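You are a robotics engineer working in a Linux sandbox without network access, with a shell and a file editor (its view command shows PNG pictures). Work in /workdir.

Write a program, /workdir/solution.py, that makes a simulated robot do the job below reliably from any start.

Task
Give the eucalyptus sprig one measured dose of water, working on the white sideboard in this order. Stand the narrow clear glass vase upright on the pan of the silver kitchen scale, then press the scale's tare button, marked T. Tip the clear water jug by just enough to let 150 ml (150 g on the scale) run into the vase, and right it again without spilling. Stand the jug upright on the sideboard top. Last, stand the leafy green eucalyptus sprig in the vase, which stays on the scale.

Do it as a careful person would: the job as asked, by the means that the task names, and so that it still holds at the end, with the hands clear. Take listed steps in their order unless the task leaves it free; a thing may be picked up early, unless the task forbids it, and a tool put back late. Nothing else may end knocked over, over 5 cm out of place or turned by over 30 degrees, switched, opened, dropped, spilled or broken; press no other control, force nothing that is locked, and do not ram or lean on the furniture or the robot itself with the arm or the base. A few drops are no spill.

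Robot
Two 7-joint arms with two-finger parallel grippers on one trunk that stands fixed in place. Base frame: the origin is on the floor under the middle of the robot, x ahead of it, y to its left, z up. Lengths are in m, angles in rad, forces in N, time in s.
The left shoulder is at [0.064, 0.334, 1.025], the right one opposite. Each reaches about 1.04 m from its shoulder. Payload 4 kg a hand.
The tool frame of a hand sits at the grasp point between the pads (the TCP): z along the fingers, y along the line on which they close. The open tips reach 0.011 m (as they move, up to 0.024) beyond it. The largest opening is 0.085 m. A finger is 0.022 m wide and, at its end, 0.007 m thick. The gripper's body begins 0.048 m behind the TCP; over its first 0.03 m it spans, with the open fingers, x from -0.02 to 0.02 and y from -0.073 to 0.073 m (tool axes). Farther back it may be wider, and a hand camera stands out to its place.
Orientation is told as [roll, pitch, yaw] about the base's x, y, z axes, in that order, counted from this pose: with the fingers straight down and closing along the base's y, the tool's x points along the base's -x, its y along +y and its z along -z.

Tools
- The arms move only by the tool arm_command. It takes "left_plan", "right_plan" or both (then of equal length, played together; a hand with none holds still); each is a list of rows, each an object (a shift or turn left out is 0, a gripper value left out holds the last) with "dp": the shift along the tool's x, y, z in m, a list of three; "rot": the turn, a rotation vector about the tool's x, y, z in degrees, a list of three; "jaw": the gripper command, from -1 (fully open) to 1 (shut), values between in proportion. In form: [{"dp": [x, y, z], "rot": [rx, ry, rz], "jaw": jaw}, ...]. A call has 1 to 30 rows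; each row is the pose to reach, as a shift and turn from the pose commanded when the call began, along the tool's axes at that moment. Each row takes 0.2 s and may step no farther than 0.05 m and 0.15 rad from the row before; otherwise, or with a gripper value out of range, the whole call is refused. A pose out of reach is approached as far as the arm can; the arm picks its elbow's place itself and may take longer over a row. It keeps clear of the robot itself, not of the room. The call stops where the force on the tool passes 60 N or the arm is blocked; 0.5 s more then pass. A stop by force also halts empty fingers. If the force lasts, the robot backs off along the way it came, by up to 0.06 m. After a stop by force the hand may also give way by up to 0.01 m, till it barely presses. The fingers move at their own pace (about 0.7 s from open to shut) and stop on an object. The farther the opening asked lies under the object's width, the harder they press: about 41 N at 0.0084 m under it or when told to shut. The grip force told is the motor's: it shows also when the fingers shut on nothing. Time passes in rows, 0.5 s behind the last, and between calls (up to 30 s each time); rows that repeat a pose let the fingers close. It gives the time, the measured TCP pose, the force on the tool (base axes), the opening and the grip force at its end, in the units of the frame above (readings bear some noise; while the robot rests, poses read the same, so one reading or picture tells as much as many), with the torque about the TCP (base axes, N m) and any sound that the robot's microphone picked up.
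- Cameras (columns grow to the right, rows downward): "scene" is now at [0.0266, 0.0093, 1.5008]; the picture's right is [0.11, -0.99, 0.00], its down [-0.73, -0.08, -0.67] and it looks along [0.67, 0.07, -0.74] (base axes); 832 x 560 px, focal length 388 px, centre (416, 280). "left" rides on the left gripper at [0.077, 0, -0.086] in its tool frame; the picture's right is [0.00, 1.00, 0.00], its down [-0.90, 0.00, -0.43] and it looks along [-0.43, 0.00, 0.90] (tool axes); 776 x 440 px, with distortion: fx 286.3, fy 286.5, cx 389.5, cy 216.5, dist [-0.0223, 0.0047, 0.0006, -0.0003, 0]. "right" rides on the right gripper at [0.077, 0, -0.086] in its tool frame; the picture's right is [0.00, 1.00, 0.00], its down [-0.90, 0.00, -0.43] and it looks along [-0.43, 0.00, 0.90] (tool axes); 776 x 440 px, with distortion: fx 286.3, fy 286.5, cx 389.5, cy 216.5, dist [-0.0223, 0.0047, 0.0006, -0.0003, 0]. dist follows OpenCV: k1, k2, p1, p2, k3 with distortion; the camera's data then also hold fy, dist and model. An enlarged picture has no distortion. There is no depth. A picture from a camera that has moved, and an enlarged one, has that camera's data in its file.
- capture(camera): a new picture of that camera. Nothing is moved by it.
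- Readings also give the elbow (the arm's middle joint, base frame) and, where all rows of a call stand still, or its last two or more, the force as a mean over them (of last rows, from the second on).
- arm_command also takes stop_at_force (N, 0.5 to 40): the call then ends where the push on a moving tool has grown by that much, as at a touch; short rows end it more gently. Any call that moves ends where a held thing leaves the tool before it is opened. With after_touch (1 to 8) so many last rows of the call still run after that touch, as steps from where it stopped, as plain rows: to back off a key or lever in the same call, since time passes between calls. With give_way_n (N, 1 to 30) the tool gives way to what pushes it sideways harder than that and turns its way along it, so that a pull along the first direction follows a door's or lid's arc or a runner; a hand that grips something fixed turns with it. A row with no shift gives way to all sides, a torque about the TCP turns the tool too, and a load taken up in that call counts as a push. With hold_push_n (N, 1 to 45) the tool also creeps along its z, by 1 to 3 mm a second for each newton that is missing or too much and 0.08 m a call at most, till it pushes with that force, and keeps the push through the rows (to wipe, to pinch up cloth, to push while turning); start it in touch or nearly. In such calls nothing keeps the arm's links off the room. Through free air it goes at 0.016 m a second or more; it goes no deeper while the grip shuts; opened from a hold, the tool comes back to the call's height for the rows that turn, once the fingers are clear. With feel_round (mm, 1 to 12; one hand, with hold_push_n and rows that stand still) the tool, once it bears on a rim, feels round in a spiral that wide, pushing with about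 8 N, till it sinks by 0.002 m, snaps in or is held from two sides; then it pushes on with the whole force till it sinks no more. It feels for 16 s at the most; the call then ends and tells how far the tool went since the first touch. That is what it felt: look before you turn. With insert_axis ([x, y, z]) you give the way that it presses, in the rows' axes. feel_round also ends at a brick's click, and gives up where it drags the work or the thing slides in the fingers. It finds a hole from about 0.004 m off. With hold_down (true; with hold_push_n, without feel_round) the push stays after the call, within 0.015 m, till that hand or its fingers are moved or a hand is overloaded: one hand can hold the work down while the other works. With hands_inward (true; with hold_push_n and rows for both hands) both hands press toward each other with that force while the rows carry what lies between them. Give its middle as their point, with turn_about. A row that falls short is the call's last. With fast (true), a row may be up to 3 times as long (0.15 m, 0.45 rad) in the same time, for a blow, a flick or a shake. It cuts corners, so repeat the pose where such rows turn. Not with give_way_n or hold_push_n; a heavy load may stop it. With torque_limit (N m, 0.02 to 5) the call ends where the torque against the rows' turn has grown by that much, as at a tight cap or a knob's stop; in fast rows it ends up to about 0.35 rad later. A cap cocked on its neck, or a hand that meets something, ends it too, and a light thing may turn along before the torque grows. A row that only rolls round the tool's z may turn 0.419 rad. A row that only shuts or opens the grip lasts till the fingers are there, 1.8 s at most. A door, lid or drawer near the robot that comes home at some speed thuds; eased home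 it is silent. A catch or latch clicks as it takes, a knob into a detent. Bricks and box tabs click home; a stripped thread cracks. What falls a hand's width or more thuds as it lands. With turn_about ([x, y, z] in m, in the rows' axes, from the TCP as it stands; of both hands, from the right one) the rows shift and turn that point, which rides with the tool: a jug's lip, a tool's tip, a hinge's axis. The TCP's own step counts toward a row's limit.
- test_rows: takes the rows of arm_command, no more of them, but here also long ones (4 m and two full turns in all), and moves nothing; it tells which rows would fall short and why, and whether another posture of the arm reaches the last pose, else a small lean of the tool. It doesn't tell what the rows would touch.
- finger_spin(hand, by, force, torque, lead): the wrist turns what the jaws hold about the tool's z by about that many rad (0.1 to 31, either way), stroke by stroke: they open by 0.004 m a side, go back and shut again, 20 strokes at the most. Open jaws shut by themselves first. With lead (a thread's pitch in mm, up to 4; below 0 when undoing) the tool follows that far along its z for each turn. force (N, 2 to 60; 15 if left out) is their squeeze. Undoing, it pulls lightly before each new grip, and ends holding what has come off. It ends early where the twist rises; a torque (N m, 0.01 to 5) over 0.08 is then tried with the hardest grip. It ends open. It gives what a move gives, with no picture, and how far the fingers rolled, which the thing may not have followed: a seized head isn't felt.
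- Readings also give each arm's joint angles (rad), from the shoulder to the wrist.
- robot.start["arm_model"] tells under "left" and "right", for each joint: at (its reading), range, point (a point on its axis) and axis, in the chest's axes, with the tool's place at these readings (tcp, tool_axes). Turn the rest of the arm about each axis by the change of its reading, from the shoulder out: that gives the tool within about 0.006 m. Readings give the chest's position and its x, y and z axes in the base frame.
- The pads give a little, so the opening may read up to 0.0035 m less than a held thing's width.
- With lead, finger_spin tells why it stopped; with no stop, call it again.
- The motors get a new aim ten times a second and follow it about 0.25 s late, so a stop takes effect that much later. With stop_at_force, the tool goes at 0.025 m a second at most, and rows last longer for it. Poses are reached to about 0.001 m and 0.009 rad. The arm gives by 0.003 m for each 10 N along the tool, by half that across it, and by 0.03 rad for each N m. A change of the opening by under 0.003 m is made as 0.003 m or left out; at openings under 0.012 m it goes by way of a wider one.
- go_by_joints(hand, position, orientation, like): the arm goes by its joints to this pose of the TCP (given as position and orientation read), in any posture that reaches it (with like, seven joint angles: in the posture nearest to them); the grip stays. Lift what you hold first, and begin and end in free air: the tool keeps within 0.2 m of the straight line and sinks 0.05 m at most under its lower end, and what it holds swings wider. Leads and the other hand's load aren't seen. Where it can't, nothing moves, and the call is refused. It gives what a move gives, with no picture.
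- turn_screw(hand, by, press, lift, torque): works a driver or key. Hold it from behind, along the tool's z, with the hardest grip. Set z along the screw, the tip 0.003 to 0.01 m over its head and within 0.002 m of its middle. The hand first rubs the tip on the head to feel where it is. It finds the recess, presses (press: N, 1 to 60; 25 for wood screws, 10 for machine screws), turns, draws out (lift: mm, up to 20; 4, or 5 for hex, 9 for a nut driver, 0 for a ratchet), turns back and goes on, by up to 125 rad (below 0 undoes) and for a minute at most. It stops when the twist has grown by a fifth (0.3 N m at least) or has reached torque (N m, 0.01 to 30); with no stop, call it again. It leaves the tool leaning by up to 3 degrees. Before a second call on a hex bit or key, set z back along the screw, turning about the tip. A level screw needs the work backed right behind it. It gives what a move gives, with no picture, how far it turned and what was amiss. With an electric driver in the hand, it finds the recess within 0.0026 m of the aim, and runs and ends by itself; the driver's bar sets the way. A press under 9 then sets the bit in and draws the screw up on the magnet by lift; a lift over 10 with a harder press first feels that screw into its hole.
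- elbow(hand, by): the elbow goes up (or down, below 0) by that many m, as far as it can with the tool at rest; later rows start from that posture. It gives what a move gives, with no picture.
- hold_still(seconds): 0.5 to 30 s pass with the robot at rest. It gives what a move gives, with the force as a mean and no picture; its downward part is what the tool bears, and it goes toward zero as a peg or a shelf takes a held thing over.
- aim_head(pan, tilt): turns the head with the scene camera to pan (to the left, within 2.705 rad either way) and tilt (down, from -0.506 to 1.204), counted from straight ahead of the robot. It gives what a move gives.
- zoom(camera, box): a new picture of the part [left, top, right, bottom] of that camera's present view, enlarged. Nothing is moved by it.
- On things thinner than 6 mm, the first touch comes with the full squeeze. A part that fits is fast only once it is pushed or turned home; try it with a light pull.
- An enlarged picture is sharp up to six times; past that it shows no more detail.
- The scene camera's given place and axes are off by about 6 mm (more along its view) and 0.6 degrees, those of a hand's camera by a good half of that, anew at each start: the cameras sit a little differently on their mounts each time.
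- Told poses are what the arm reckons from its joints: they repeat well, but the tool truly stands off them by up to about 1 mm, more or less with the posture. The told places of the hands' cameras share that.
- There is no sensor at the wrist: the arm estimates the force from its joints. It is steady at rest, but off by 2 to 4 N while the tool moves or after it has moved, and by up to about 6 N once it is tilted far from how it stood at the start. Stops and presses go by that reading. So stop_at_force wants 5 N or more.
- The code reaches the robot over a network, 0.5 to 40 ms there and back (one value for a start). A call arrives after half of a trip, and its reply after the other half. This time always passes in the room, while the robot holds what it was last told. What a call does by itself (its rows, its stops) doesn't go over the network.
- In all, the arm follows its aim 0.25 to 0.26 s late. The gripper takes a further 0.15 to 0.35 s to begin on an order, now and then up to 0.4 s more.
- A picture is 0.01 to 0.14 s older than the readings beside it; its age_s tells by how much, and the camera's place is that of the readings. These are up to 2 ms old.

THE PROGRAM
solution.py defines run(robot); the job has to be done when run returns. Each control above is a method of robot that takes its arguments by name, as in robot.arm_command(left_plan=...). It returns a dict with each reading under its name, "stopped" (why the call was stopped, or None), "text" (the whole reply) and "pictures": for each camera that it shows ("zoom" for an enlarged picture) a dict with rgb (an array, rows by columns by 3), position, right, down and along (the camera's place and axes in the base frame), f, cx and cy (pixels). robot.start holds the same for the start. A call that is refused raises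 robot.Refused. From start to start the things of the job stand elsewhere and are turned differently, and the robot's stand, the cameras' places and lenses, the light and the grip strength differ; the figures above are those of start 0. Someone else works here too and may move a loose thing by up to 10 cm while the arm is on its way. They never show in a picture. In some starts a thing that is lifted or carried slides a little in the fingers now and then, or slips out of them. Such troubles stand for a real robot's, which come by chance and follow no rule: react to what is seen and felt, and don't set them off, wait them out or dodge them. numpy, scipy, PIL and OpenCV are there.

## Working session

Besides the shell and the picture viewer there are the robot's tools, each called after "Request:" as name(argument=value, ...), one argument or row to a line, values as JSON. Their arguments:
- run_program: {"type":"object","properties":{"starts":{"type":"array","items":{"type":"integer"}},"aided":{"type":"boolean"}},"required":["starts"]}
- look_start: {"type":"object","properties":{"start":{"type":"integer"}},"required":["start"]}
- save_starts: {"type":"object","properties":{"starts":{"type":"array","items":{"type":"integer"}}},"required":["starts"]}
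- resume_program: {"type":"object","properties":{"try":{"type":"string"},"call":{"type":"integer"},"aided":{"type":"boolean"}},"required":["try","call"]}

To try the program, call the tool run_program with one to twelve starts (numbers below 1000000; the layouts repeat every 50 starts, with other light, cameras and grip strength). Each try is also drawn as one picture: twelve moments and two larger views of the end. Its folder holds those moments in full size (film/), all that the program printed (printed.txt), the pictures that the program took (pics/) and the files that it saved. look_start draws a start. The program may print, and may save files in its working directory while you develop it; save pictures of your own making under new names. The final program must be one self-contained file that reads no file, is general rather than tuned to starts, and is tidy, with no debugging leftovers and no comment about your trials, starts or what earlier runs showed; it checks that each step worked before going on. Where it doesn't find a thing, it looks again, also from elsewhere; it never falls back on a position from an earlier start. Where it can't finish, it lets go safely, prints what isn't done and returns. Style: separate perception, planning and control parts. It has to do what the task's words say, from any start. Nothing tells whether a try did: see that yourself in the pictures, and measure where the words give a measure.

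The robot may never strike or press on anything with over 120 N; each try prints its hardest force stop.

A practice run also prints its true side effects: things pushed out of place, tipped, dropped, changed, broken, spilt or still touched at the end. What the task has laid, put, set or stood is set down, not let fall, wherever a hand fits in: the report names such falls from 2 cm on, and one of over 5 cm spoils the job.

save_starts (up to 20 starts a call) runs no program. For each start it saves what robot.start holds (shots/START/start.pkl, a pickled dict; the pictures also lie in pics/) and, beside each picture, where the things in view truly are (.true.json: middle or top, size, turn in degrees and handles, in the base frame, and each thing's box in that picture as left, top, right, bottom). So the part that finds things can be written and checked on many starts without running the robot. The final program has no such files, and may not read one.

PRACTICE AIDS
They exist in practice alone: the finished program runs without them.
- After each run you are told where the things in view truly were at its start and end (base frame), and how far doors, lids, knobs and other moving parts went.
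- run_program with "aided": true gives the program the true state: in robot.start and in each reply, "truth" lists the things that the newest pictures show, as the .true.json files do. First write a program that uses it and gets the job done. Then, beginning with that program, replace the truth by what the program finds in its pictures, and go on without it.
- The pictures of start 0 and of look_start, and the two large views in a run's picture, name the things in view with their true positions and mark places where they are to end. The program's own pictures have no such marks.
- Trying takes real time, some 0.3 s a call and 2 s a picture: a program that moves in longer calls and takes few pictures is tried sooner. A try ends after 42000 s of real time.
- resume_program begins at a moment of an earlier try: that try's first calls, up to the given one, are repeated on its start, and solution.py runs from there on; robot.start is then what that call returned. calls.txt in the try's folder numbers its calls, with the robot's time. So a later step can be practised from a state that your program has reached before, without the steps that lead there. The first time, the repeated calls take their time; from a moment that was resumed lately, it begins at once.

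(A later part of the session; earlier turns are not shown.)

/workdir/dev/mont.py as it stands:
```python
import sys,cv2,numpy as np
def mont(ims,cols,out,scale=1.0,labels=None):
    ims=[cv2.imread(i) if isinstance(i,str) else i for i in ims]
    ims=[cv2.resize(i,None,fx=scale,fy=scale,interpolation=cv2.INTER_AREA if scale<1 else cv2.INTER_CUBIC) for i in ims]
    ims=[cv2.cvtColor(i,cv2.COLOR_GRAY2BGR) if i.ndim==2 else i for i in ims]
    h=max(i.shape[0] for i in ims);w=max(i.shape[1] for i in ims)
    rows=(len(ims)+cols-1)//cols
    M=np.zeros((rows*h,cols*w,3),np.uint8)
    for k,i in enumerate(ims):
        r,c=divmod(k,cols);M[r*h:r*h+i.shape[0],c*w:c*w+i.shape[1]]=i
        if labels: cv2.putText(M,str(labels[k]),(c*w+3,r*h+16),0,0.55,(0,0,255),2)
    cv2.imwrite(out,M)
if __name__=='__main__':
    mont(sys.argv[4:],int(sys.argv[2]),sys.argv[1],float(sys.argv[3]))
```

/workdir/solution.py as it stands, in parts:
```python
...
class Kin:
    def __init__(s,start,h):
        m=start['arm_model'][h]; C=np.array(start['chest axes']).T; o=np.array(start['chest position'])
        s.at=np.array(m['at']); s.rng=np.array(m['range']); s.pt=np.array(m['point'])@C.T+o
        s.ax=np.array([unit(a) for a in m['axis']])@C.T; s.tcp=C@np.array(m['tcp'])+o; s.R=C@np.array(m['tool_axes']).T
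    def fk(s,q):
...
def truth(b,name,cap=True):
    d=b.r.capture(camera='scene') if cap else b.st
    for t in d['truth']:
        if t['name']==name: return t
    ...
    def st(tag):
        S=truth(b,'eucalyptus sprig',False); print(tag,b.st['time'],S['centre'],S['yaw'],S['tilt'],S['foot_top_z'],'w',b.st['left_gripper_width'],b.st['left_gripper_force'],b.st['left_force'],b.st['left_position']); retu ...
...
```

```bash
cd /workdir/runs/011_start1/pics;  python3 /workdir/dev/mont.py /workdir/dev/v/a.png 3 0.7 *zoom.png $(ls *left.png | tail -1)
```

```text
(no output)
```

View /workdir/dev/v/a.png

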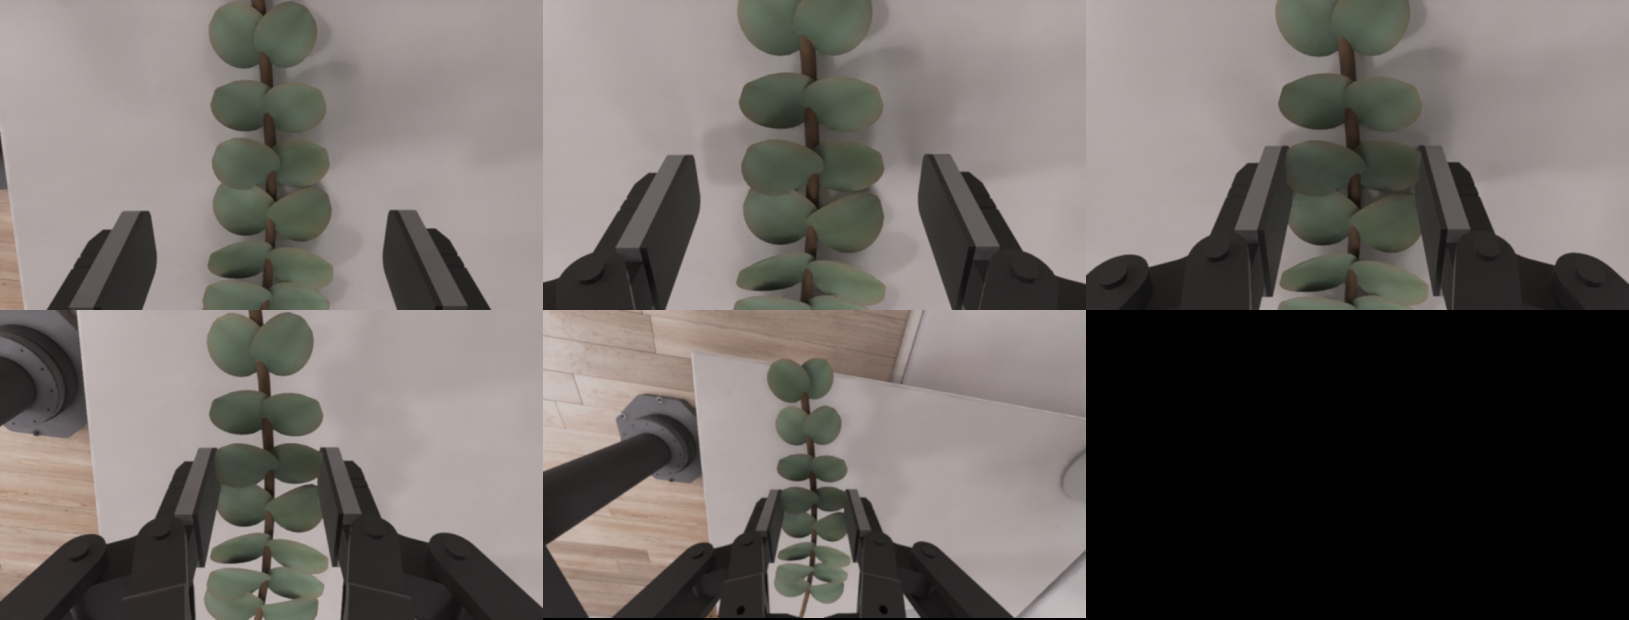

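```bash
mkdir -p /workdir/src; cd /workdir/src; cat > 0_head.py <<'E'
"""Give a eucalyptus sprig one measured dose of water.

The right hand stands the vase on the scale, presses the tare button and then holds
its camera where it sees the display, the vase and the jug's lip. The left hand turns
the jug's handle to where it can be held, pours by the display, stands the jug down
and stands the sprig in the vase.

Parts: the things, geometry, perception, planning, control, the job.
Poses are 4 x 4 matrices in the base frame; lengths are in m, angles in degrees
(joint angles in rad).
"""
import itertools
import warnings
from dataclasses import dataclass, field, replace

import cv2
import numpy as np
from scipy.spatial.transform import Rotation

# ======================================================================================
# The things
# ======================================================================================

DOSE = 150                      # g of water
TOP = 0.82                      # height of the sideboard top

# Vase: origin under the middle of its foot.
VASE_HEIGHT = 0.16
VASE_RIM = 0.041                # radius of the middle of the rim
VASE_FLOOR = 0.008              # thickness of its bottom
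VASE_HOLD = 0.085               # height at which the fingers take it

# Scale: origin in the middle of the pan, x away from the display.
PAN = TOP + 0.018
BUTTON = np.array([-0.104, -0.055, 0.003])
BUTTON_RADIUS = 0.008
DISPLAY = np.array([-0.104, -0.007, 0.0])
DISPLAY_SIZE = np.array([0.022, 0.052])
SCALE_MIDDLE = np.array([-0.018, 0.0, 0.0])
SCALE_SIZE = np.array([0.22, 0.17])

# Jug: origin under the middle of its foot, x toward the handle.
JUG_HEIGHT = 0.21
JUG_RIM = 0.0485
JUG_BELLY = 0.06
JUG_FOOT = 0.05
JUG_WEIGHT = 15.0               # N, well filled
JUG_CENTRE = np.array([0.01, 0.0, 0.085])
LIP = np.array([-0.0615, 0.0, JUG_HEIGHT])
HANDLE = np.array([0.107, 0.0, 0.134])
GRAMS_PER_DEGREE = 23.0         # water that one more degree of tilt lets out

# Sprig, as it lies: origin in the pair of leaves that the fingers take, x toward the tip.
SPRIG_LEVEL = TOP + 0.007
SPRIG_WIDTH = 0.044             # across that pair of leaves
STEM = np.array([[-0.196, 0.024, -0.004], [-0.135, 0.012, -0.004], [-0.107, 0.008, -0.004]])
LEAVES = np.array([             # x, y, radius
    [-0.088, 0.019, 0.014], [-0.094, -0.010, 0.014], [-0.065, 0.016, 0.014],
    [-0.068, -0.011, 0.013], [-0.042, 0.015, 0.012], [-0.046, -0.010, 0.012],
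    [-0.021, 0.013, 0.011], [-0.023, -0.010, 0.012], [0.002, 0.012, 0.012],
    [0.001, -0.009, 0.011], [0.026, 0.014, 0.011], [0.025, -0.004, 0.011],
    [0.045, 0.014, 0.009], [0.047, -0.002, 0.009], [0.072, 0.013, 0.009],
    [0.072, 0.003, 0.009]])


class Trouble(Exception):
    """A step did not work out."""


# ======================================================================================
# Geometry
# ======================================================================================

X, Y, Z = np.eye(3)
inverse = np.linalg.inv


def make_pose(origin=(0, 0, 0), turn=(0, 0, 0)):
    """Pose, or stack of poses, from an origin and a rotation vector."""
    origin, turn = np.broadcast_arrays(np.asarray(origin, float), np.asarray(turn, float))
    pose = np.zeros(origin.shape[:-1] + (4, 4))
    rotation = Rotation.from_rotvec(np.radians(turn).reshape(-1, 3)).as_matrix()
    pose[..., :3, :3] = rotation.reshape(origin.shape + (3,))
    pose[..., :3, 3] = origin
    pose[..., 3, 3] = 1
    return pose


def turn_about(point, turn):
    """The motion that turns about a point."""
    return make_pose(point, turn) @ make_pose(-np.asarray(point))


def moved(pose, shift):
    """The pose, shifted along the base's axes."""
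    return make_pose(shift) @ pose


def backed(tool, distance):
    """The tool pose, drawn back along its fingers."""
    return tool @ make_pose(-distance * Z)


def tool_pose(point, heading, pitch):
    """Fingers at a point, with a heading and a downward pitch; the camera is on top."""
    return (make_pose(point, heading * Z) @ make_pose(turn=(90 + pitch) * Y)
            @ make_pose(turn=180 * Z))


def place(pose, points):
    """Where a point, or an array of points, of a posed thing lies."""
    points = np.asarray(points, float)
    placed = np.atleast_2d(points) @ np.swapaxes(pose[..., :3, :3], -1, -2)
    placed = placed + pose[..., None, :3, 3]
    return placed if points.ndim > 1 else placed[..., 0, :]


def origin_of(pose):
    return pose[..., :3, 3]


def turn_of(pose):
    return np.degrees(Rotation.from_matrix(pose[..., :3, :3]).as_rotvec())


def heading_of(vector):
    return np.degrees(np.arctan2(vector[1], vector[0]))


def yaw_of(pose):
    return wrapped(heading_of(pose[:3, 1]) - 90)


def tilt_of(pose):
    return np.degrees(np.arccos(np.clip(pose[2, 2], -1, 1)))


def toward(heading):
    """Level unit vector, or vectors, of a heading."""
    angle = np.radians(heading)
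    return np.stack([np.cos(angle), np.sin(angle), 0 * angle], -1)


def wrapped(angle):
    return (angle + 180) % 360 - 180


def length(vector):
    return np.linalg.norm(vector, axis=-1)


def gap(first, second):
    """Distance and angle between two poses."""
    change = inverse(first) @ second
    return length(origin_of(change)), length(turn_of(change))


def near(first, second, distance, angle):
    apart, turned = gap(first, second)
    return apart < distance and turned < angle


def blend(first, second, shares):
    """Poses at these shares of the straight way between two poses."""
    shares = np.asarray(shares, float)[:, None]
    turns = make_pose(turn=shares * turn_of(inverse(first) @ second))
    return moved(first @ turns, shares * (origin_of(second) - origin_of(first)))


def lattice(*axes):
    """Every combination of the values given for each axis, one to a row."""
    return np.stack(np.meshgrid(*axes, indexing="ij"), -1).reshape(-1, len(axes)).astype(float)


E
cat > 2_arm.py <<'E'
# ======================================================================================
# Planning: the arm
# ======================================================================================

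REST = np.array([-0.35, -0.3, 0.0, 1.9, 0.0, 0.7, 0.0])    # clear of the head camera's view
SHOULDER_STRENGTH = 34.0        # N m; under more, the arm sinks
WRIST_BACK = 0.31               # from the TCP to the wrist joint
WRIST_REACH = (0.265, 0.727)    # from the shoulder


def hand_balls(opening):
    """Balls (x, y, z, radius) in the tool frame that cover fingers, camera and wrist."""
    half = opening / 2
    side = [(0, half + 0.004, 0.005, 0.012), (0, half + 0.012, -0.025, 0.016),
            (0, 0.036 + 0.4 * half, -0.06, 0.022), (0.055, 0.025, -0.15, 0.025)]
    middle = [(0, 0, -0.105, 0.043), (0.085, 0, -0.105, 0.03), (0, 0, -0.16, 0.047),
              (0, 0, -0.23, 0.047), (0, 0, -WRIST_BACK, 0.065)]
    return np.array(side + [(x, -y, z, r) for x, y, z, r in side] + middle)


@dataclass
class Space:
    """What the arm has to keep off: the top, the wall and posts (x, y, radius, height)."""
    wall: float
    posts: np.ndarray

    def clearance(self, points, radii):
        """Least gap between each set of balls and anything in the way."""
        gaps = np.minimum(points[..., 2] - TOP, self.wall - points[..., 0])
        for x, y, radius, height in self.posts:
            beside = length(points[..., :2] - (x, y)) - radius
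            above = points[..., 2] - height
            corner = np.hypot(np.maximum(beside, 0), np.maximum(above, 0))
            gaps = np.minimum(gaps, corner + np.minimum(np.maximum(beside, above), 0))
        return (gaps - radii).min(-1)


@dataclass
class Plan:
    """Tool poses to pass, by name and in order, and the posture in which to begin."""
    poses: dict
    cost: float = 0.0
    loaded: tuple = ()          # names of the poses in which the hand bears the jug
    posture: np.ndarray = None
    choice: dict = field(default_factory=dict)

    def __getitem__(self, name):
        return self.poses[name]


class Arm:
    """Kinematics of one arm; every method works on a stack of postures."""

    def __init__(self, start, side):
        model = start["arm_model"][side]
        chest = make_pose(start["chest position"])
        chest[:3, :3] = np.transpose(start["chest axes"])
        self.at = np.array(model["at"])
        self.low, self.high = np.transpose(model["range"])
        self.points = place(chest, model["point"])
        self.axes = np.array(model["axis"]) @ chest[:3, :3].T
        self.axes /= length(self.axes)[:, None]
        tool = make_pose(model["tcp"])
        tool[:3, :3] = np.transpose(model["tool_axes"])
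        self.tool = make_pose(origin_of(chest @ tool), turn_of(chest @ tool))
        self.shoulder = self.points[1]
        self.seeds = np.array([
            [0.3 * swing, 0.7, swing, 1.5, twist, bend, roll] for swing, twist, bend, roll
            in itertools.product(np.linspace(-1.5, 1.5, 9), (-1.6, 0, 1.6), (-1, 1), (-1.5, 1.5))])

    def forward(self, postures):
        """Tool poses, and a point on and the direction of each joint's axis."""
        frame, points, axes = np.tile(np.eye(4), (len(postures), 1, 1)), [], []
        for point, axis, angle in zip(self.points, self.axes, (postures - self.at).T):
            points.append(place(frame, point))
            axes.append(frame[:, :3, :3] @ axis)
            frame = frame @ turn_about(point, np.degrees(angle)[:, None] * axis)
        return frame @ self.tool, np.stack(points, 1), np.stack(axes, 1)

    def solve(self, postures, targets, rounds):
        """Take postures to the target poses by the least joint motion; tell which arrive."""
        for _ in range(rounds):
            tools, points, axes = self.forward(postures)
            error = np.hstack([origin_of(targets) - origin_of(tools),
                               0.3 * np.radians(turn_of(targets @ inverse(tools)))])
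            effect = np.dstack([np.cross(axes, origin_of(tools)[:, None] - points), 0.3 * axes])
            damped = effect.transpose(0, 2, 1) @ effect + 2e-4 * np.eye(6)
            step = (effect @ np.linalg.solve(damped, error[..., None]))[..., 0]
            postures = postures + step / np.maximum(1, np.abs(step).max(1)[:, None] / 0.4)
        return postures, length(error) < 0.003

    def shoulder_torque(self, postures, load):
        """Gravity's torque on the shoulder with the jug's weight at this tool point."""
        tools, points, axes = self.forward(postures)
        shoulder, elbow, wrist = points[:, 1], points[:, 3], points[:, 5]
        moment = (19.4 * (elbow - shoulder) + 29.3 * (wrist - shoulder) + 3.15 * tools[:, :3, 2]
                  + JUG_WEIGHT * (place(tools, load) - shoulder))
        return np.abs((np.cross(moment, Z) * axes[:, 1]).sum(1))

    def clearance(self, postures, space, balls=None):
        """Least gap to anything in the way: of the links, and of the hand's balls if given."""
        tools, points, _ = self.forward(postures)
        elbow, wrist = points[:, 3], points[:, 5]
        links = np.stack([elbow, (elbow + wrist) / 2, wrist], 1)
        trunk = np.hypot(links[..., 0], links[..., 1]).min(1) - 0.2
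        gaps = np.minimum(space.clearance(links, 0.07), trunk)
        if balls is None:
            return gaps
        return np.minimum(gaps, space.clearance(place(tools, balls[:, :3]), balls[:, 3]))

    def strain(self, postures, space):
        """Cost of postures near a joint's end, near things or with a low elbow."""
        spare = np.minimum(postures - self.low, self.high - postures).min(1)
        room = self.clearance(postures, space)
        cost = (8 * np.maximum(0.3 - spare, 0) + 40 * np.maximum(0.05 - room, 0)
                + 3 * np.maximum(postures[:, 1] - 1.3, 0))
        return np.where((spare > 0.04) & (room > 0.01), cost, np.inf)

    def choose(self, plans, now, space, balls, load=None):
        """The best of the plans that the arm can follow, with its posture; None if none."""
        ranked = []
        for plan in plans:
            poses = np.array(list(plan.poses.values()))
            reach = length(origin_of(backed(poses, WRIST_BACK)) - self.shoulder)
            room = space.clearance(place(poses, balls[:, :3]), balls[:, 3]).min()
            if WRIST_REACH[0] < reach.min() and reach.max() < WRIST_REACH[1] and room > 0:
                ranked.append(replace(plan, cost=plan.cost + 100 * max(0.03 - room, 0)))
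        ranked.sort(key=lambda plan: plan.cost)
        for first in range(0, min(len(ranked), 48), 12):
            best = self._best_followed(ranked[first:first + 12], now, space, load)
            if best:
                return best
        return None

    def _best_followed(self, plans, now, space, load):
        seeds = np.vstack([self.seeds, now])
        owner = np.repeat(np.arange(len(plans)), len(seeds))
        names = list(plans[0].poses)
        begins, arrived = self.solve(np.tile(seeds, (len(plans), 1)),
                                     np.array([plan[names[0]] for plan in plans])[owner], 25)
        begins = np.radians(wrapped(np.degrees(begins)))
        usable = np.flatnonzero(arrived & np.isfinite(self.strain(begins, space)))
        if not len(usable):
            return None
        kinds = np.column_stack([owner, np.round(begins / 0.25)])[usable]
        usable = usable[np.unique(kinds, axis=0, return_index=True)[1]]
        owner, begins = owner[usable], begins[usable]
        postures, strain, torque = begins, self.strain(begins, space), np.zeros(len(begins))
        for before, name in zip(names, names[1:]):
            way = np.array([blend(plan[before], plan[name], (0.25, 0.5, 0.75, 1))
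                            for plan in plans])
            for targets in way[owner].transpose(1, 0, 2, 3):
                postures, arrived = self.solve(postures, targets, 4)
                strain = np.maximum(strain, np.where(arrived, self.strain(postures, space), np.inf))
            if name in plans[0].loaded:
                torque = np.maximum(torque, self.shoulder_torque(postures, load))
        cost = (np.array([plan.cost for plan in plans])[owner] + strain
                + 0.15 * np.abs(begins - now).sum(1) + 0.1 * np.abs(postures - begins).sum(1)
                + 0.6 * np.maximum(torque - (SHOULDER_STRENGTH - 4), 0))
        cost[torque > SHOULDER_STRENGTH] = np.inf
        best = np.argmin(cost)
        if not np.isfinite(cost[best]):
            return None
        return replace(plans[owner[best]], posture=begins[best], cost=cost[best])

    def route(self, start, goal, space, balls):
        """Postures that lead from start to goal through free air, in short swings."""
        def room(first, second):
            return self.clearance(np.linspace(first, second, 30), space, balls).min()

        wanted = min(0.04, self.clearance(np.array([start, goal]), space, balls).min() - 0.004)
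        if room(start, goal) >= wanted:
            return self._swings(start, goal)
        chance = np.random.default_rng(0)
        vias = start + chance.uniform(size=(300, 7)) * (goal - start)
        vias[:, :4] += chance.uniform(size=(300, 1)) * (REST[:4] - vias[:, :4])
        vias = np.clip(vias + chance.normal(0, 0.2, vias.shape), self.low + 0.1, self.high - 0.1)
        for via in vias[np.argsort(length(vias - start) + length(vias - goal))]:
            if room(start, via) >= wanted and room(via, goal) >= wanted:
                return self._swings(start, via) + self._swings(via, goal)
        raise Trouble("there is no free way for the arm")

    def _swings(self, start, goal):
        """Split a swing till the tool keeps close to a straight line in each part."""
        way = origin_of(self.forward(np.linspace(start, goal, 12))[0])
        bulge = length(way - np.linspace(way[0], way[-1], 12)).max()
        if bulge < 0.12 and way[:, 2].min() > min(way[0, 2], way[-1, 2]) - 0.025:
            return [goal]
        middle = (start + goal) / 2
        return self._swings(start, middle) + self._swings(middle, goal)


E
cat > 4_hand.py <<'E'
# ======================================================================================
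# Control
# ======================================================================================

WIDE = 0.085                    # the largest opening


class Hand:
    """Moves one arm and its gripper. Both hands share the dict of the newest readings."""

    def __init__(self, robot, side, readings):
        self.robot, self.side, self.readings = robot, side, readings
        self.arm = Arm(robot.start, side)

    def reading(self, name):
        return np.array(self.readings[f"{self.side}_{name}"])

    @property
    def pose(self):
        turn = Rotation.from_euler("xyz", self.reading("orientation")).as_rotvec(degrees=True)
        return make_pose(self.reading("position"), turn) @ make_pose(turn=180 * Y)

    @property
    def posture(self):
        return self.reading("joint angles")

    @property
    def opening(self):
        return float(self.reading("gripper_width"))

    def play(self, steps, opening=None, **options):
        """Send rows, given as poses in the present tool frame; tell why they stopped."""
        jaw = {} if opening is None else {"jaw": float(np.clip(1 - 2 * opening / WIDE, -1, 1))}
        rows = [{"dp": origin_of(step).tolist(), "rot": turn_of(step).tolist(), **jaw}
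                for step in steps]
        self.readings.update(self.robot.arm_command(**{f"{self.side}_plan": rows}, **options))
        return self.readings["stopped"]

    def glide(self, poses, speed=0.15, turn_speed=28.0, **options):
        """Pass the poses with a soft start and end; tell why the motion stopped, if it did."""
        poses = [self.pose, *poses]
        times = [max(apart / speed, turned / turn_speed, 1e-3)
                 for apart, turned in map(gap, poses, poses[1:])]
        count = int(np.ceil(sum(times) / 0.2)) + 2
        pace = np.minimum(np.minimum(np.arange(count) + 1, count - np.arange(count)), 3)
        marks = np.interp(np.cumsum(pace) / pace.sum() * sum(times),
                          np.cumsum([0] + times), np.arange(len(poses)))
        legs = np.minimum(marks.astype(int), len(times) - 1)
        way = np.array([blend(poses[leg], poses[leg + 1], [mark - leg])[0]
                        for leg, mark in zip(legs, marks)])
        for part in np.array_split(way, -(-count // 30)):
            stopped = self.play(inverse(self.pose) @ part, **options)
            if stopped:
                return stopped
            if not near(self.pose, part[-1], 0.012, 2.5):
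                return "it fell short"
        return None

    def move(self, *poses, **options):
        """Pass the poses through free air."""
        stopped = self.glide(poses, **options)
        if stopped:
            raise Trouble(f"the {self.side} hand did not get through: {stopped}")

    def feel(self, *poses, force=8.0, speed=0.025):
        """Go slowly and stop at a touch; tell whether there was one."""
        return bool(self.glide(poses, speed=speed, stop_at_force=force))

    def set_opening(self, opening):
        """Drive the fingers toward an opening; tell the one that they reach."""
        if self.play([np.eye(4)], opening):
            self.play([np.eye(4)], opening)
        return self.opening

    def swing(self, posture, space, carried=None):
        """Go by the joints to a posture, keeping the hand and the carried balls clear."""
        if np.abs(posture - self.posture).max() < 0.02:
            return
        balls = hand_balls(self.opening)
        if carried is not None:
            balls = np.vstack([balls, carried])
        for stage in self.arm.route(self.posture, posture, space, balls):
            tool = self.arm.forward(stage[None])[0][0] @ make_pose(turn=180 * Y)
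            with warnings.catch_warnings():
                warnings.simplefilter("ignore")     # level fingers: roll and yaw share an axis
                angles = Rotation.from_matrix(tool[:3, :3]).as_euler("xyz")
            self.readings.update(self.robot.go_by_joints(
                hand=self.side, position=origin_of(tool).tolist(),
                orientation=angles.tolist(), like=stage.tolist()))
            if self.readings["stopped"]:
                raise Trouble(f"the {self.side} arm was stopped: {self.readings['stopped']}")

    def wait(self, seconds):
        self.readings.update(self.robot.hold_still(seconds=seconds))


E
cat > ../dev/wrap.py <<'E'
# ---- dev only
import pickle as _pk, time as _tm, json as _js
class Rec:
    def __init__(s, robot):
        s._r=robot; s.start=dict(robot.start); s.Refused=robot.Refused; s.n=0; s.st=dict(robot.start); s.log=open('log.txt','w'); s.tag=''
        if 'arm_model' not in s.start: s.start['arm_model']=_pk.load(open('/workdir/shots/0/start.pkl','rb'))['arm_model']
        s.truth={}
    def __getattr__(s,name):
        def call(**kw):
            t=_tm.time()
            try: d=getattr(s._r,name)(**kw)
            except s.Refused as e:
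                s.log.write(f'REFUSED {name} {e} {str(kw)[:300]}\n'); s.log.flush(); raise
            s.n+=1; s.st.update(d)
            for th in d.get('truth') or []: s.truth[th['name']]=th
            if d.get('pictures'):
                p=dict(list(d['pictures'].values())[0]); p.pop('rgb')
                _pk.dump({'pic':p,'camera':kw.get('camera'),'kind':name,'truth':dict(s.truth),'tag':s.tag,'st':{k:v for k,v in s.st.items() if k not in('pictures','text','truth','arm_model')}},open('m%03d.pkl'%(s.n+1),'wb'))
                s.log.write(f"{s.n} {name} {kw} {s.tag} real {_tm.time()-t:.1f}\n")
            else:
                h='right' if 'right_plan' in kw or kw.get('hand')=='right' else 'left'
                o={k:(len(v) if k.endswith('plan') else v) for k,v in kw.items() if k not in('position','orientation','like')}
                like=np.round(kw['like'],2).tolist() if 'like' in kw else ''
                s.log.write(f"{s.n} t={d['time']} {name} {o} p={d[h+'_position']} q={np.round(d[h+'_joint angles'],2).tolist()} {like} w={d[h+'_gripper_width']} g={d[h+'_gripper_force']} F={d[h+'_force']} {[l for l in d['text'].split(chr(10)) if 'heard' in l] or ''} {d['stopped'] or ''} real {_tm.time()-t:.1f}\n")
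                if s.truth: s.log.write('      '+' | '.join(f"{n.split()[-1]} {s.truth[n]['centre']} y{s.truth[n]['yaw']} t{s.truth[n]['tilt']}" for n in ('glass vase','water jug','eucalyptus sprig') if n in s.truth)+'\n')
            s.log.flush()
            return d
        return call
def true_pose(T,what):
    if what=='vase': t=T['glass vase']; return make_pose(np.array(t['centre'])-.08*Z)
    if what=='scale': t=T['kitchen scale pan']; return make_pose(t['top'],(t['yaw']+90)*Z)
    if what=='jug': t=T['water jug']; return make_pose(np.array(t['centre'])-.105*Z-.0265*toward(t['yaw']),t['yaw']*Z)
    if what=='sprig': t=T['eucalyptus sprig']; return make_pose(np.array(t['centre'])-.001*Z,t['yaw']*Z)@make_pose((.062,.008,0),12*Z)
E
cat > ../dev/collect.py <<'E'
def run(robot):
    robot=Rec(robot); rd=dict(robot.start); Lh,Rh=Hand(robot,'left',rd),Hand(robot,'right',rd)
    free=Space(2.0,np.zeros((0,4)))
    robot.aim_head(pan=0.05,tilt=0.68)
    Lh.swing(REST,free); Rh.swing(REST,free)
    full={}
    def cap(c,tag): robot.tag=tag; full[c]=robot.capture(camera=c)['pictures'][c]
    def zoom(c,P,size,tag):
        p=full[c]; d=P-p['position']; z=d@p['along']; u=p['cx']+p['f']*(d@p['right'])/z; v=p['cy']+p['f']*(d@p['down'])/z; H,W=p['rgb'].shape[:2]; w=size/2*p['f']/z
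        robot.tag=tag; robot.zoom(camera=c,box=[max(0,int(u-w*W/H)),max(0,int(v-w)),min(W,int(u+w*W/H)),min(H,int(v+w))])
    cap('left','rest'); cap('right','rest'); cap('scene','full')
    zoom('scene',np.array([.78,.05,.88]),.78,'wide')
    zoom('scene',np.array([.78,.27,.88]),.48,'lefthalf'); zoom('scene',np.array([.75,-.2,.88]),.44,'righthalf')
    V,S,J,G=[true_pose(robot.truth,w) for w in ('vase','scale','jug','sprig')]
    zoom('scene',place(V,.16*Z),.16,'vase'); zoom('scene',place(J,.21*Z),.18,'jug'); zoom('scene',place(S,DISPLAY),.16,'scale')
    space=Space(2.0,np.array([[*V[:2,3],.045,.98],[*J[:2,3],.065,1.03]]))
    pl=Rh.arm.choose([Plan({'a':moved(backed(tool_pose(place(V,VASE_HOLD*Z),h,25),.1),.05*Z)},abs(h+10)/20) for h in range(-50,20,10)],Rh.posture,space,hand_balls(WIDE))
    Rh.swing(pl.posture,space); cap('right','vase'); V=true_pose(robot.truth,'vase'); zoom('right',place(V,.16*Z),.14,'vase')
    pl=Rh.arm.choose([Plan({'a':backed(tool_pose(place(S,BUTTON),h,50),.24)},abs(h)/20) for h in range(-30,30,10)],Rh.posture,space,hand_balls(WIDE))
    Rh.swing(pl.posture,space); cap('right','scale'); zoom('right',place(S,DISPLAY),.12,'scale')
    Rh.swing(REST,space)
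    pl=Lh.arm.choose([Plan({'a':tool_pose(place(J,.27*Z)-.06*toward(h),h,30)},abs(h+10)/20) for h in range(-30,30,10)],Lh.posture,space,hand_balls(WIDE))
    Lh.swing(pl.posture,space); cap('left','jug'); J=true_pose(robot.truth,'jug'); zoom('left',place(J,.21*Z),.16,'jug')
    pl=Lh.arm.choose([Plan({'a':tool_pose(place(G,-.06*X)+.24*Z-.1*toward(h),h,50)},abs(h)/20) for h in range(-30,30,10)],Lh.posture,space,hand_balls(WIDE))
    Lh.swing(pl.posture,space); cap('left','sprig'); zoom('left',place(G,-.06*X),.32,'sprig')
E
cd /workdir; cat src/0_head.py src/2_arm.py src/4_hand.py dev/wrap.py dev/collect.py > solution.py
```

```text
(no output)
```

Request:
run_program(
  starts=[0,9],
  aided=true,
)

```text
start 0: the program ran to its end; ended at 43 s after 27 calls; force stops 0; side effects: none; picture: runs/012_start0/film.png
truly, at the start (base frame, m): glass vase middle [0.734, -0.349, 0.9], turned 129.0 degrees; kitchen scale pan top [0.828, -0.082, 0.838], turned -90.0 degrees; kitchen scale tare button middle [0.724, -0.137, 0.839], slid to -0.0 (shut 0.0, open 0.002); water jug middle [0.758, 0.082, 0.925], turned -175.0 degrees; sideboard top top [0.862, -0.25, 0.82], turned -90.0 degrees; eucalyptus sprig middle [0.796, 0.273, 0.828], turned -179.0 degrees
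truly, at the end (base frame, m): glass vase middle [0.734, -0.349, 0.9], turned 129.0 degrees; kitchen scale pan top [0.828, -0.082, 0.838], turned -90.0 degrees; kitchen scale tare button middle [0.724, -0.137, 0.839], slid to -0.0 (shut 0.0, open 0.002); water jug middle [0.758, 0.082, 0.925], turned -175.0 degrees; sideboard top top [0.862, -0.25, 0.82], turned -90.0 degrees; eucalyptus sprig middle [0.796, 0.273, 0.828], turned -179.0 degrees; dial middle [1.01, 0.348, 0.868], turned to 0.0 degrees (shut 0.0, open 355.0); kitchen timer middle [1.01, 0.348, 0.837], turned 180.0 degrees; press wheel middle [0.85, -0.605, 1.114], turned to 0.0 degrees (shut 0.0, open 2400.0); kitchen scale middle [0.81, -0.082, 0.829], turned -90.0 degrees
truly, parts that move: kitchen scale tare button slides from 0 (shut) to 2 (open) mm: -0 at the start, -0 to -0 on the way, -0 at the end; press wheel turns from 0 (shut) to 2400 (open) degrees: 0 at the start, 0 to 0 on the way, 0 at the end; press platen slides from 0 (shut) to 60 (open) mm: 0 at the start, 0 to 0 on the way, 0 at the end; top sideboard drawer slides from 0 (shut) to 328 (open) mm: 0 at the start, 0 to 0 on the way, 0 at the end; dial turns from 0 (shut) to 355 (open) degrees: 0 at the start, 0 to 0 on the way, 0 at the end

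start 9: the program ran to its end; ended at 44 s after 28 calls; force stops 0; side effects: none; picture: runs/012_start9/film.png
truly, at the start (base frame, m): glass vase middle [0.579, -0.213, 0.9], turned 93.0 degrees; kitchen scale pan top [0.728, -0.048, 0.838], turned -90.0 degrees; kitchen scale tare button middle [0.624, -0.103, 0.839], slid to -0.0 (shut 0.0, open 0.002); water jug middle [0.798, 0.146, 0.925], turned 13.0 degrees; sideboard top top [0.762, -0.2, 0.82], turned -90.0 degrees; eucalyptus sprig middle [0.602, 0.347, 0.828], turned -99.0 degrees
truly, at the end (base frame, m): glass vase middle [0.579, -0.213, 0.9], turned 93.0 degrees; kitchen scale pan top [0.728, -0.048, 0.838], turned -90.0 degrees; kitchen scale tare button middle [0.624, -0.103, 0.839], slid to -0.0 (shut 0.0, open 0.002); water jug middle [0.798, 0.146, 0.925], turned 13.0 degrees; sideboard top top [0.762, -0.2, 0.82], turned -90.0 degrees; eucalyptus sprig middle [0.602, 0.347, 0.828], turned -99.0 degrees; press wheel middle [0.75, -0.555, 1.114], turned to 0.0 degrees (shut 0.0, open 2400.0); press platen middle [0.75, -0.55, 0.925], slid to 0.0 (shut 0.0, open 0.06)
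truly, parts that move: kitchen scale tare button slides from 0 (shut) to 2 (open) mm: -0 at the start, -0 to -0 on the way, -0 at the end; press wheel turns from 0 (shut) to 2400 (open) degrees: 0 at the start, 0 to 0 on the way, 0 at the end; press platen slides from 0 (shut) to 60 (open) mm: 0 at the start, 0 to 0 on the way, 0 at the end; top sideboard drawer slides from 0 (shut) to 328 (open) mm: 0 at the start, 0 to 0 on the way, 0 at the end; dial turns from 0 (shut) to 355 (open) degrees: 0 at the start, 0 to 0 on the way, 0 at the end
```

```bash
cd /workdir; grep -v '^     ' runs/012_start9/log.txt | cut -c1-230; ls runs/012_start9/pics | head -12; ls runs/012_start9; df -h . | tail -1
```

```text
1 t=1.2 aim_head {'pan': 0.05, 'tilt': 0.68} p=[0.3571, 0.1184, 1.2267] q=[0.53, 0.16, -0.11, 1.1, 0.02, 1.88, 2.51]  w=0.0851 g=0.0 F=[0.4, -0.2, 0.0]   real 1.1
2 t=9.2 go_by_joints {'hand': 'left'} p=[0.4561, 0.4727, 1.2114] q=[-0.37, -0.3, -0.02, 1.9, -0.0, 0.7, 0.0] [-0.35, -0.3, 0.0, 1.9, 0.0, 0.7, 0.0] w=0.0851 g=0.1 F=[-1.0, 0.2, 1.0]   real 6.8
3 t=17.4 go_by_joints {'hand': 'right'} p=[0.4553, -0.4734, 1.2115] q=[-0.37, -0.3, -0.01, 1.9, -0.01, 0.7, 0.01] [-0.35, -0.3, 0.0, 1.9, 0.0, 0.7, 0.0] w=0.0851 g=0.1 F=[0.0, -0.5, 1.4]   real 7.3
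4 capture {'camera': 'left'} rest real 0.8
5 capture {'camera': 'right'} rest real 0.8
6 capture {'camera': 'scene'} full real 0.5
7 zoom {'camera': 'scene', 'box': [226, 162, 599, 413]} wide real 0.5
8 zoom {'camera': 'scene', 'box': [229, 208, 456, 362]} lefthalf real 0.5
9 zoom {'camera': 'scene', 'box': [386, 223, 604, 370]} righthalf real 0.6
10 zoom {'camera': 'scene', 'box': [468, 280, 568, 347]} vase real 0.5
11 zoom {'camera': 'scene', 'box': [332, 215, 428, 279]} jug real 0.5
12 zoom {'camera': 'scene', 'box': [405, 307, 490, 365]} scale real 0.5
13 t=21.0 go_by_joints {'hand': 'right'} p=[0.6304, -0.1606, 1.1992] q=[0.23, 0.06, -0.13, 1.97, -0.88, -0.17, 0.09] [0.19, 0.06, -0.16, 1.97, -0.86, -0.17, 0.07] w=0.0851 g=0.1 F=[-0.5, -0.3, 1.9]   real 2.9
14 t=24.2 go_by_joints {'hand': 'right'} p=[0.5018, -0.0872, 0.9934] q=[0.77, 0.42, -0.3, 2.05, -1.72, -1.04, 0.14] [0.76, 0.42, -0.32, 2.05, -1.72, -1.05, 0.14] w=0.0851 g=0.1 F=[-0.1, -0.5, 2.3]   real 2.8
15 t=26.2 go_by_joints {'hand': 'right'} p=[0.5006, -0.1681, 0.9966] q=[0.81, 0.5, -0.24, 2.1, -1.72, -1.28, 0.58] [0.82, 0.5, -0.23, 2.1, -1.72, -1.28, 0.58] w=0.0851 g=0.1 F=[0.2, 0.1, 2.3]   real 1.8
16 capture {'camera': 'right'} vase real 0.7
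17 zoom {'camera': 'right', 'box': [194, 62, 583, 282]} vase real 0.5
18 t=30.1 go_by_joints {'hand': 'right'} p=[0.4695, -0.1031, 1.0253] q=[0.6, 0.14, -0.25, 2.05, -2.2, -0.69, 1.63] [0.67, 0.13, -0.16, 2.05, -2.22, -0.66, 1.64] w=0.0851 g=0.0 F=[-1.4, -0.3, 1.7]   real 3.2
19 capture {'camera': 'right'} scale real 0.7
20 zoom {'camera': 'right', 'box': [255, 102, 438, 206]} scale real 0.4
21 t=33.9 go_by_joints {'hand': 'right'} p=[0.5976, -0.1873, 1.2462] q=[0.09, -0.08, -0.16, 1.97, -1.31, 0.01, 1.02] [0.13, -0.08, -0.12, 1.97, -1.1, 0.01, 0.82] w=0.0851 g=0.0 F=[-0.6, 0.8, 0.8]   real 3.1
22 t=38.3 go_by_joints {'hand': 'right'} p=[0.455, -0.473, 1.2119] q=[-0.35, -0.3, 0.0, 1.9, -0.0, 0.7, 0.0] [-0.35, -0.3, 0.0, 1.9, 0.0, 0.7, 0.0] w=0.0851 g=0.0 F=[-0.4, -0.9, 1.5]   real 3.8
23 t=41.5 go_by_joints {'hand': 'left'} p=[0.7134, 0.1503, 1.0898] q=[0.58, 0.37, 0.35, 1.8, -0.22, -0.05, 0.06] [0.57, 0.37, 0.33, 1.8, -0.3, -0.05, 0.16] w=0.0851 g=0.1 F=[-0.2, 1.4, 1.2]   real 2.8
24 capture {'camera': 'left'} jug real 0.6
25 zoom {'camera': 'left', 'box': [181, 122, 597, 358]} jug real 0.5
26 t=43.9 go_by_joints {'hand': 'left'} p=[0.4963, 0.3444, 1.0668] q=[0.49, -0.14, 0.49, 2.15, 0.12, 0.41, -0.07] [0.46, -0.13, 0.47, 2.15, 0.11, 0.42, -0.06] w=0.0851 g=0.0 F=[0.0, 0.6, 0.4]   real 1.9
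27 capture {'camera': 'left'} sprig real 0.6
28 zoom {'camera': 'left', 'box': [170, 88, 608, 337]} sprig real 0.5
000_left.json
000_left.png
000_right.json
000_right.png
000_scene.json
000_scene.png
006_left.json
006_left.png
007_right.json
007_right.png
008_scene.json
008_scene.png
calls.txt
film
film.png
log.txt
m005.pkl
m006.pkl
m007.pkl
m008.pkl
m009.pkl
m010.pkl
m011.pkl
m012.pkl
m013.pkl
m017.pkl
m018.pkl
m020.pkl
m021.pkl
m025.pkl
m026.pkl
m028.pkl
m029.pkl
pics
printed.txt
solution.py
/dev/vda        252G  1.8G   80G   3% /
```

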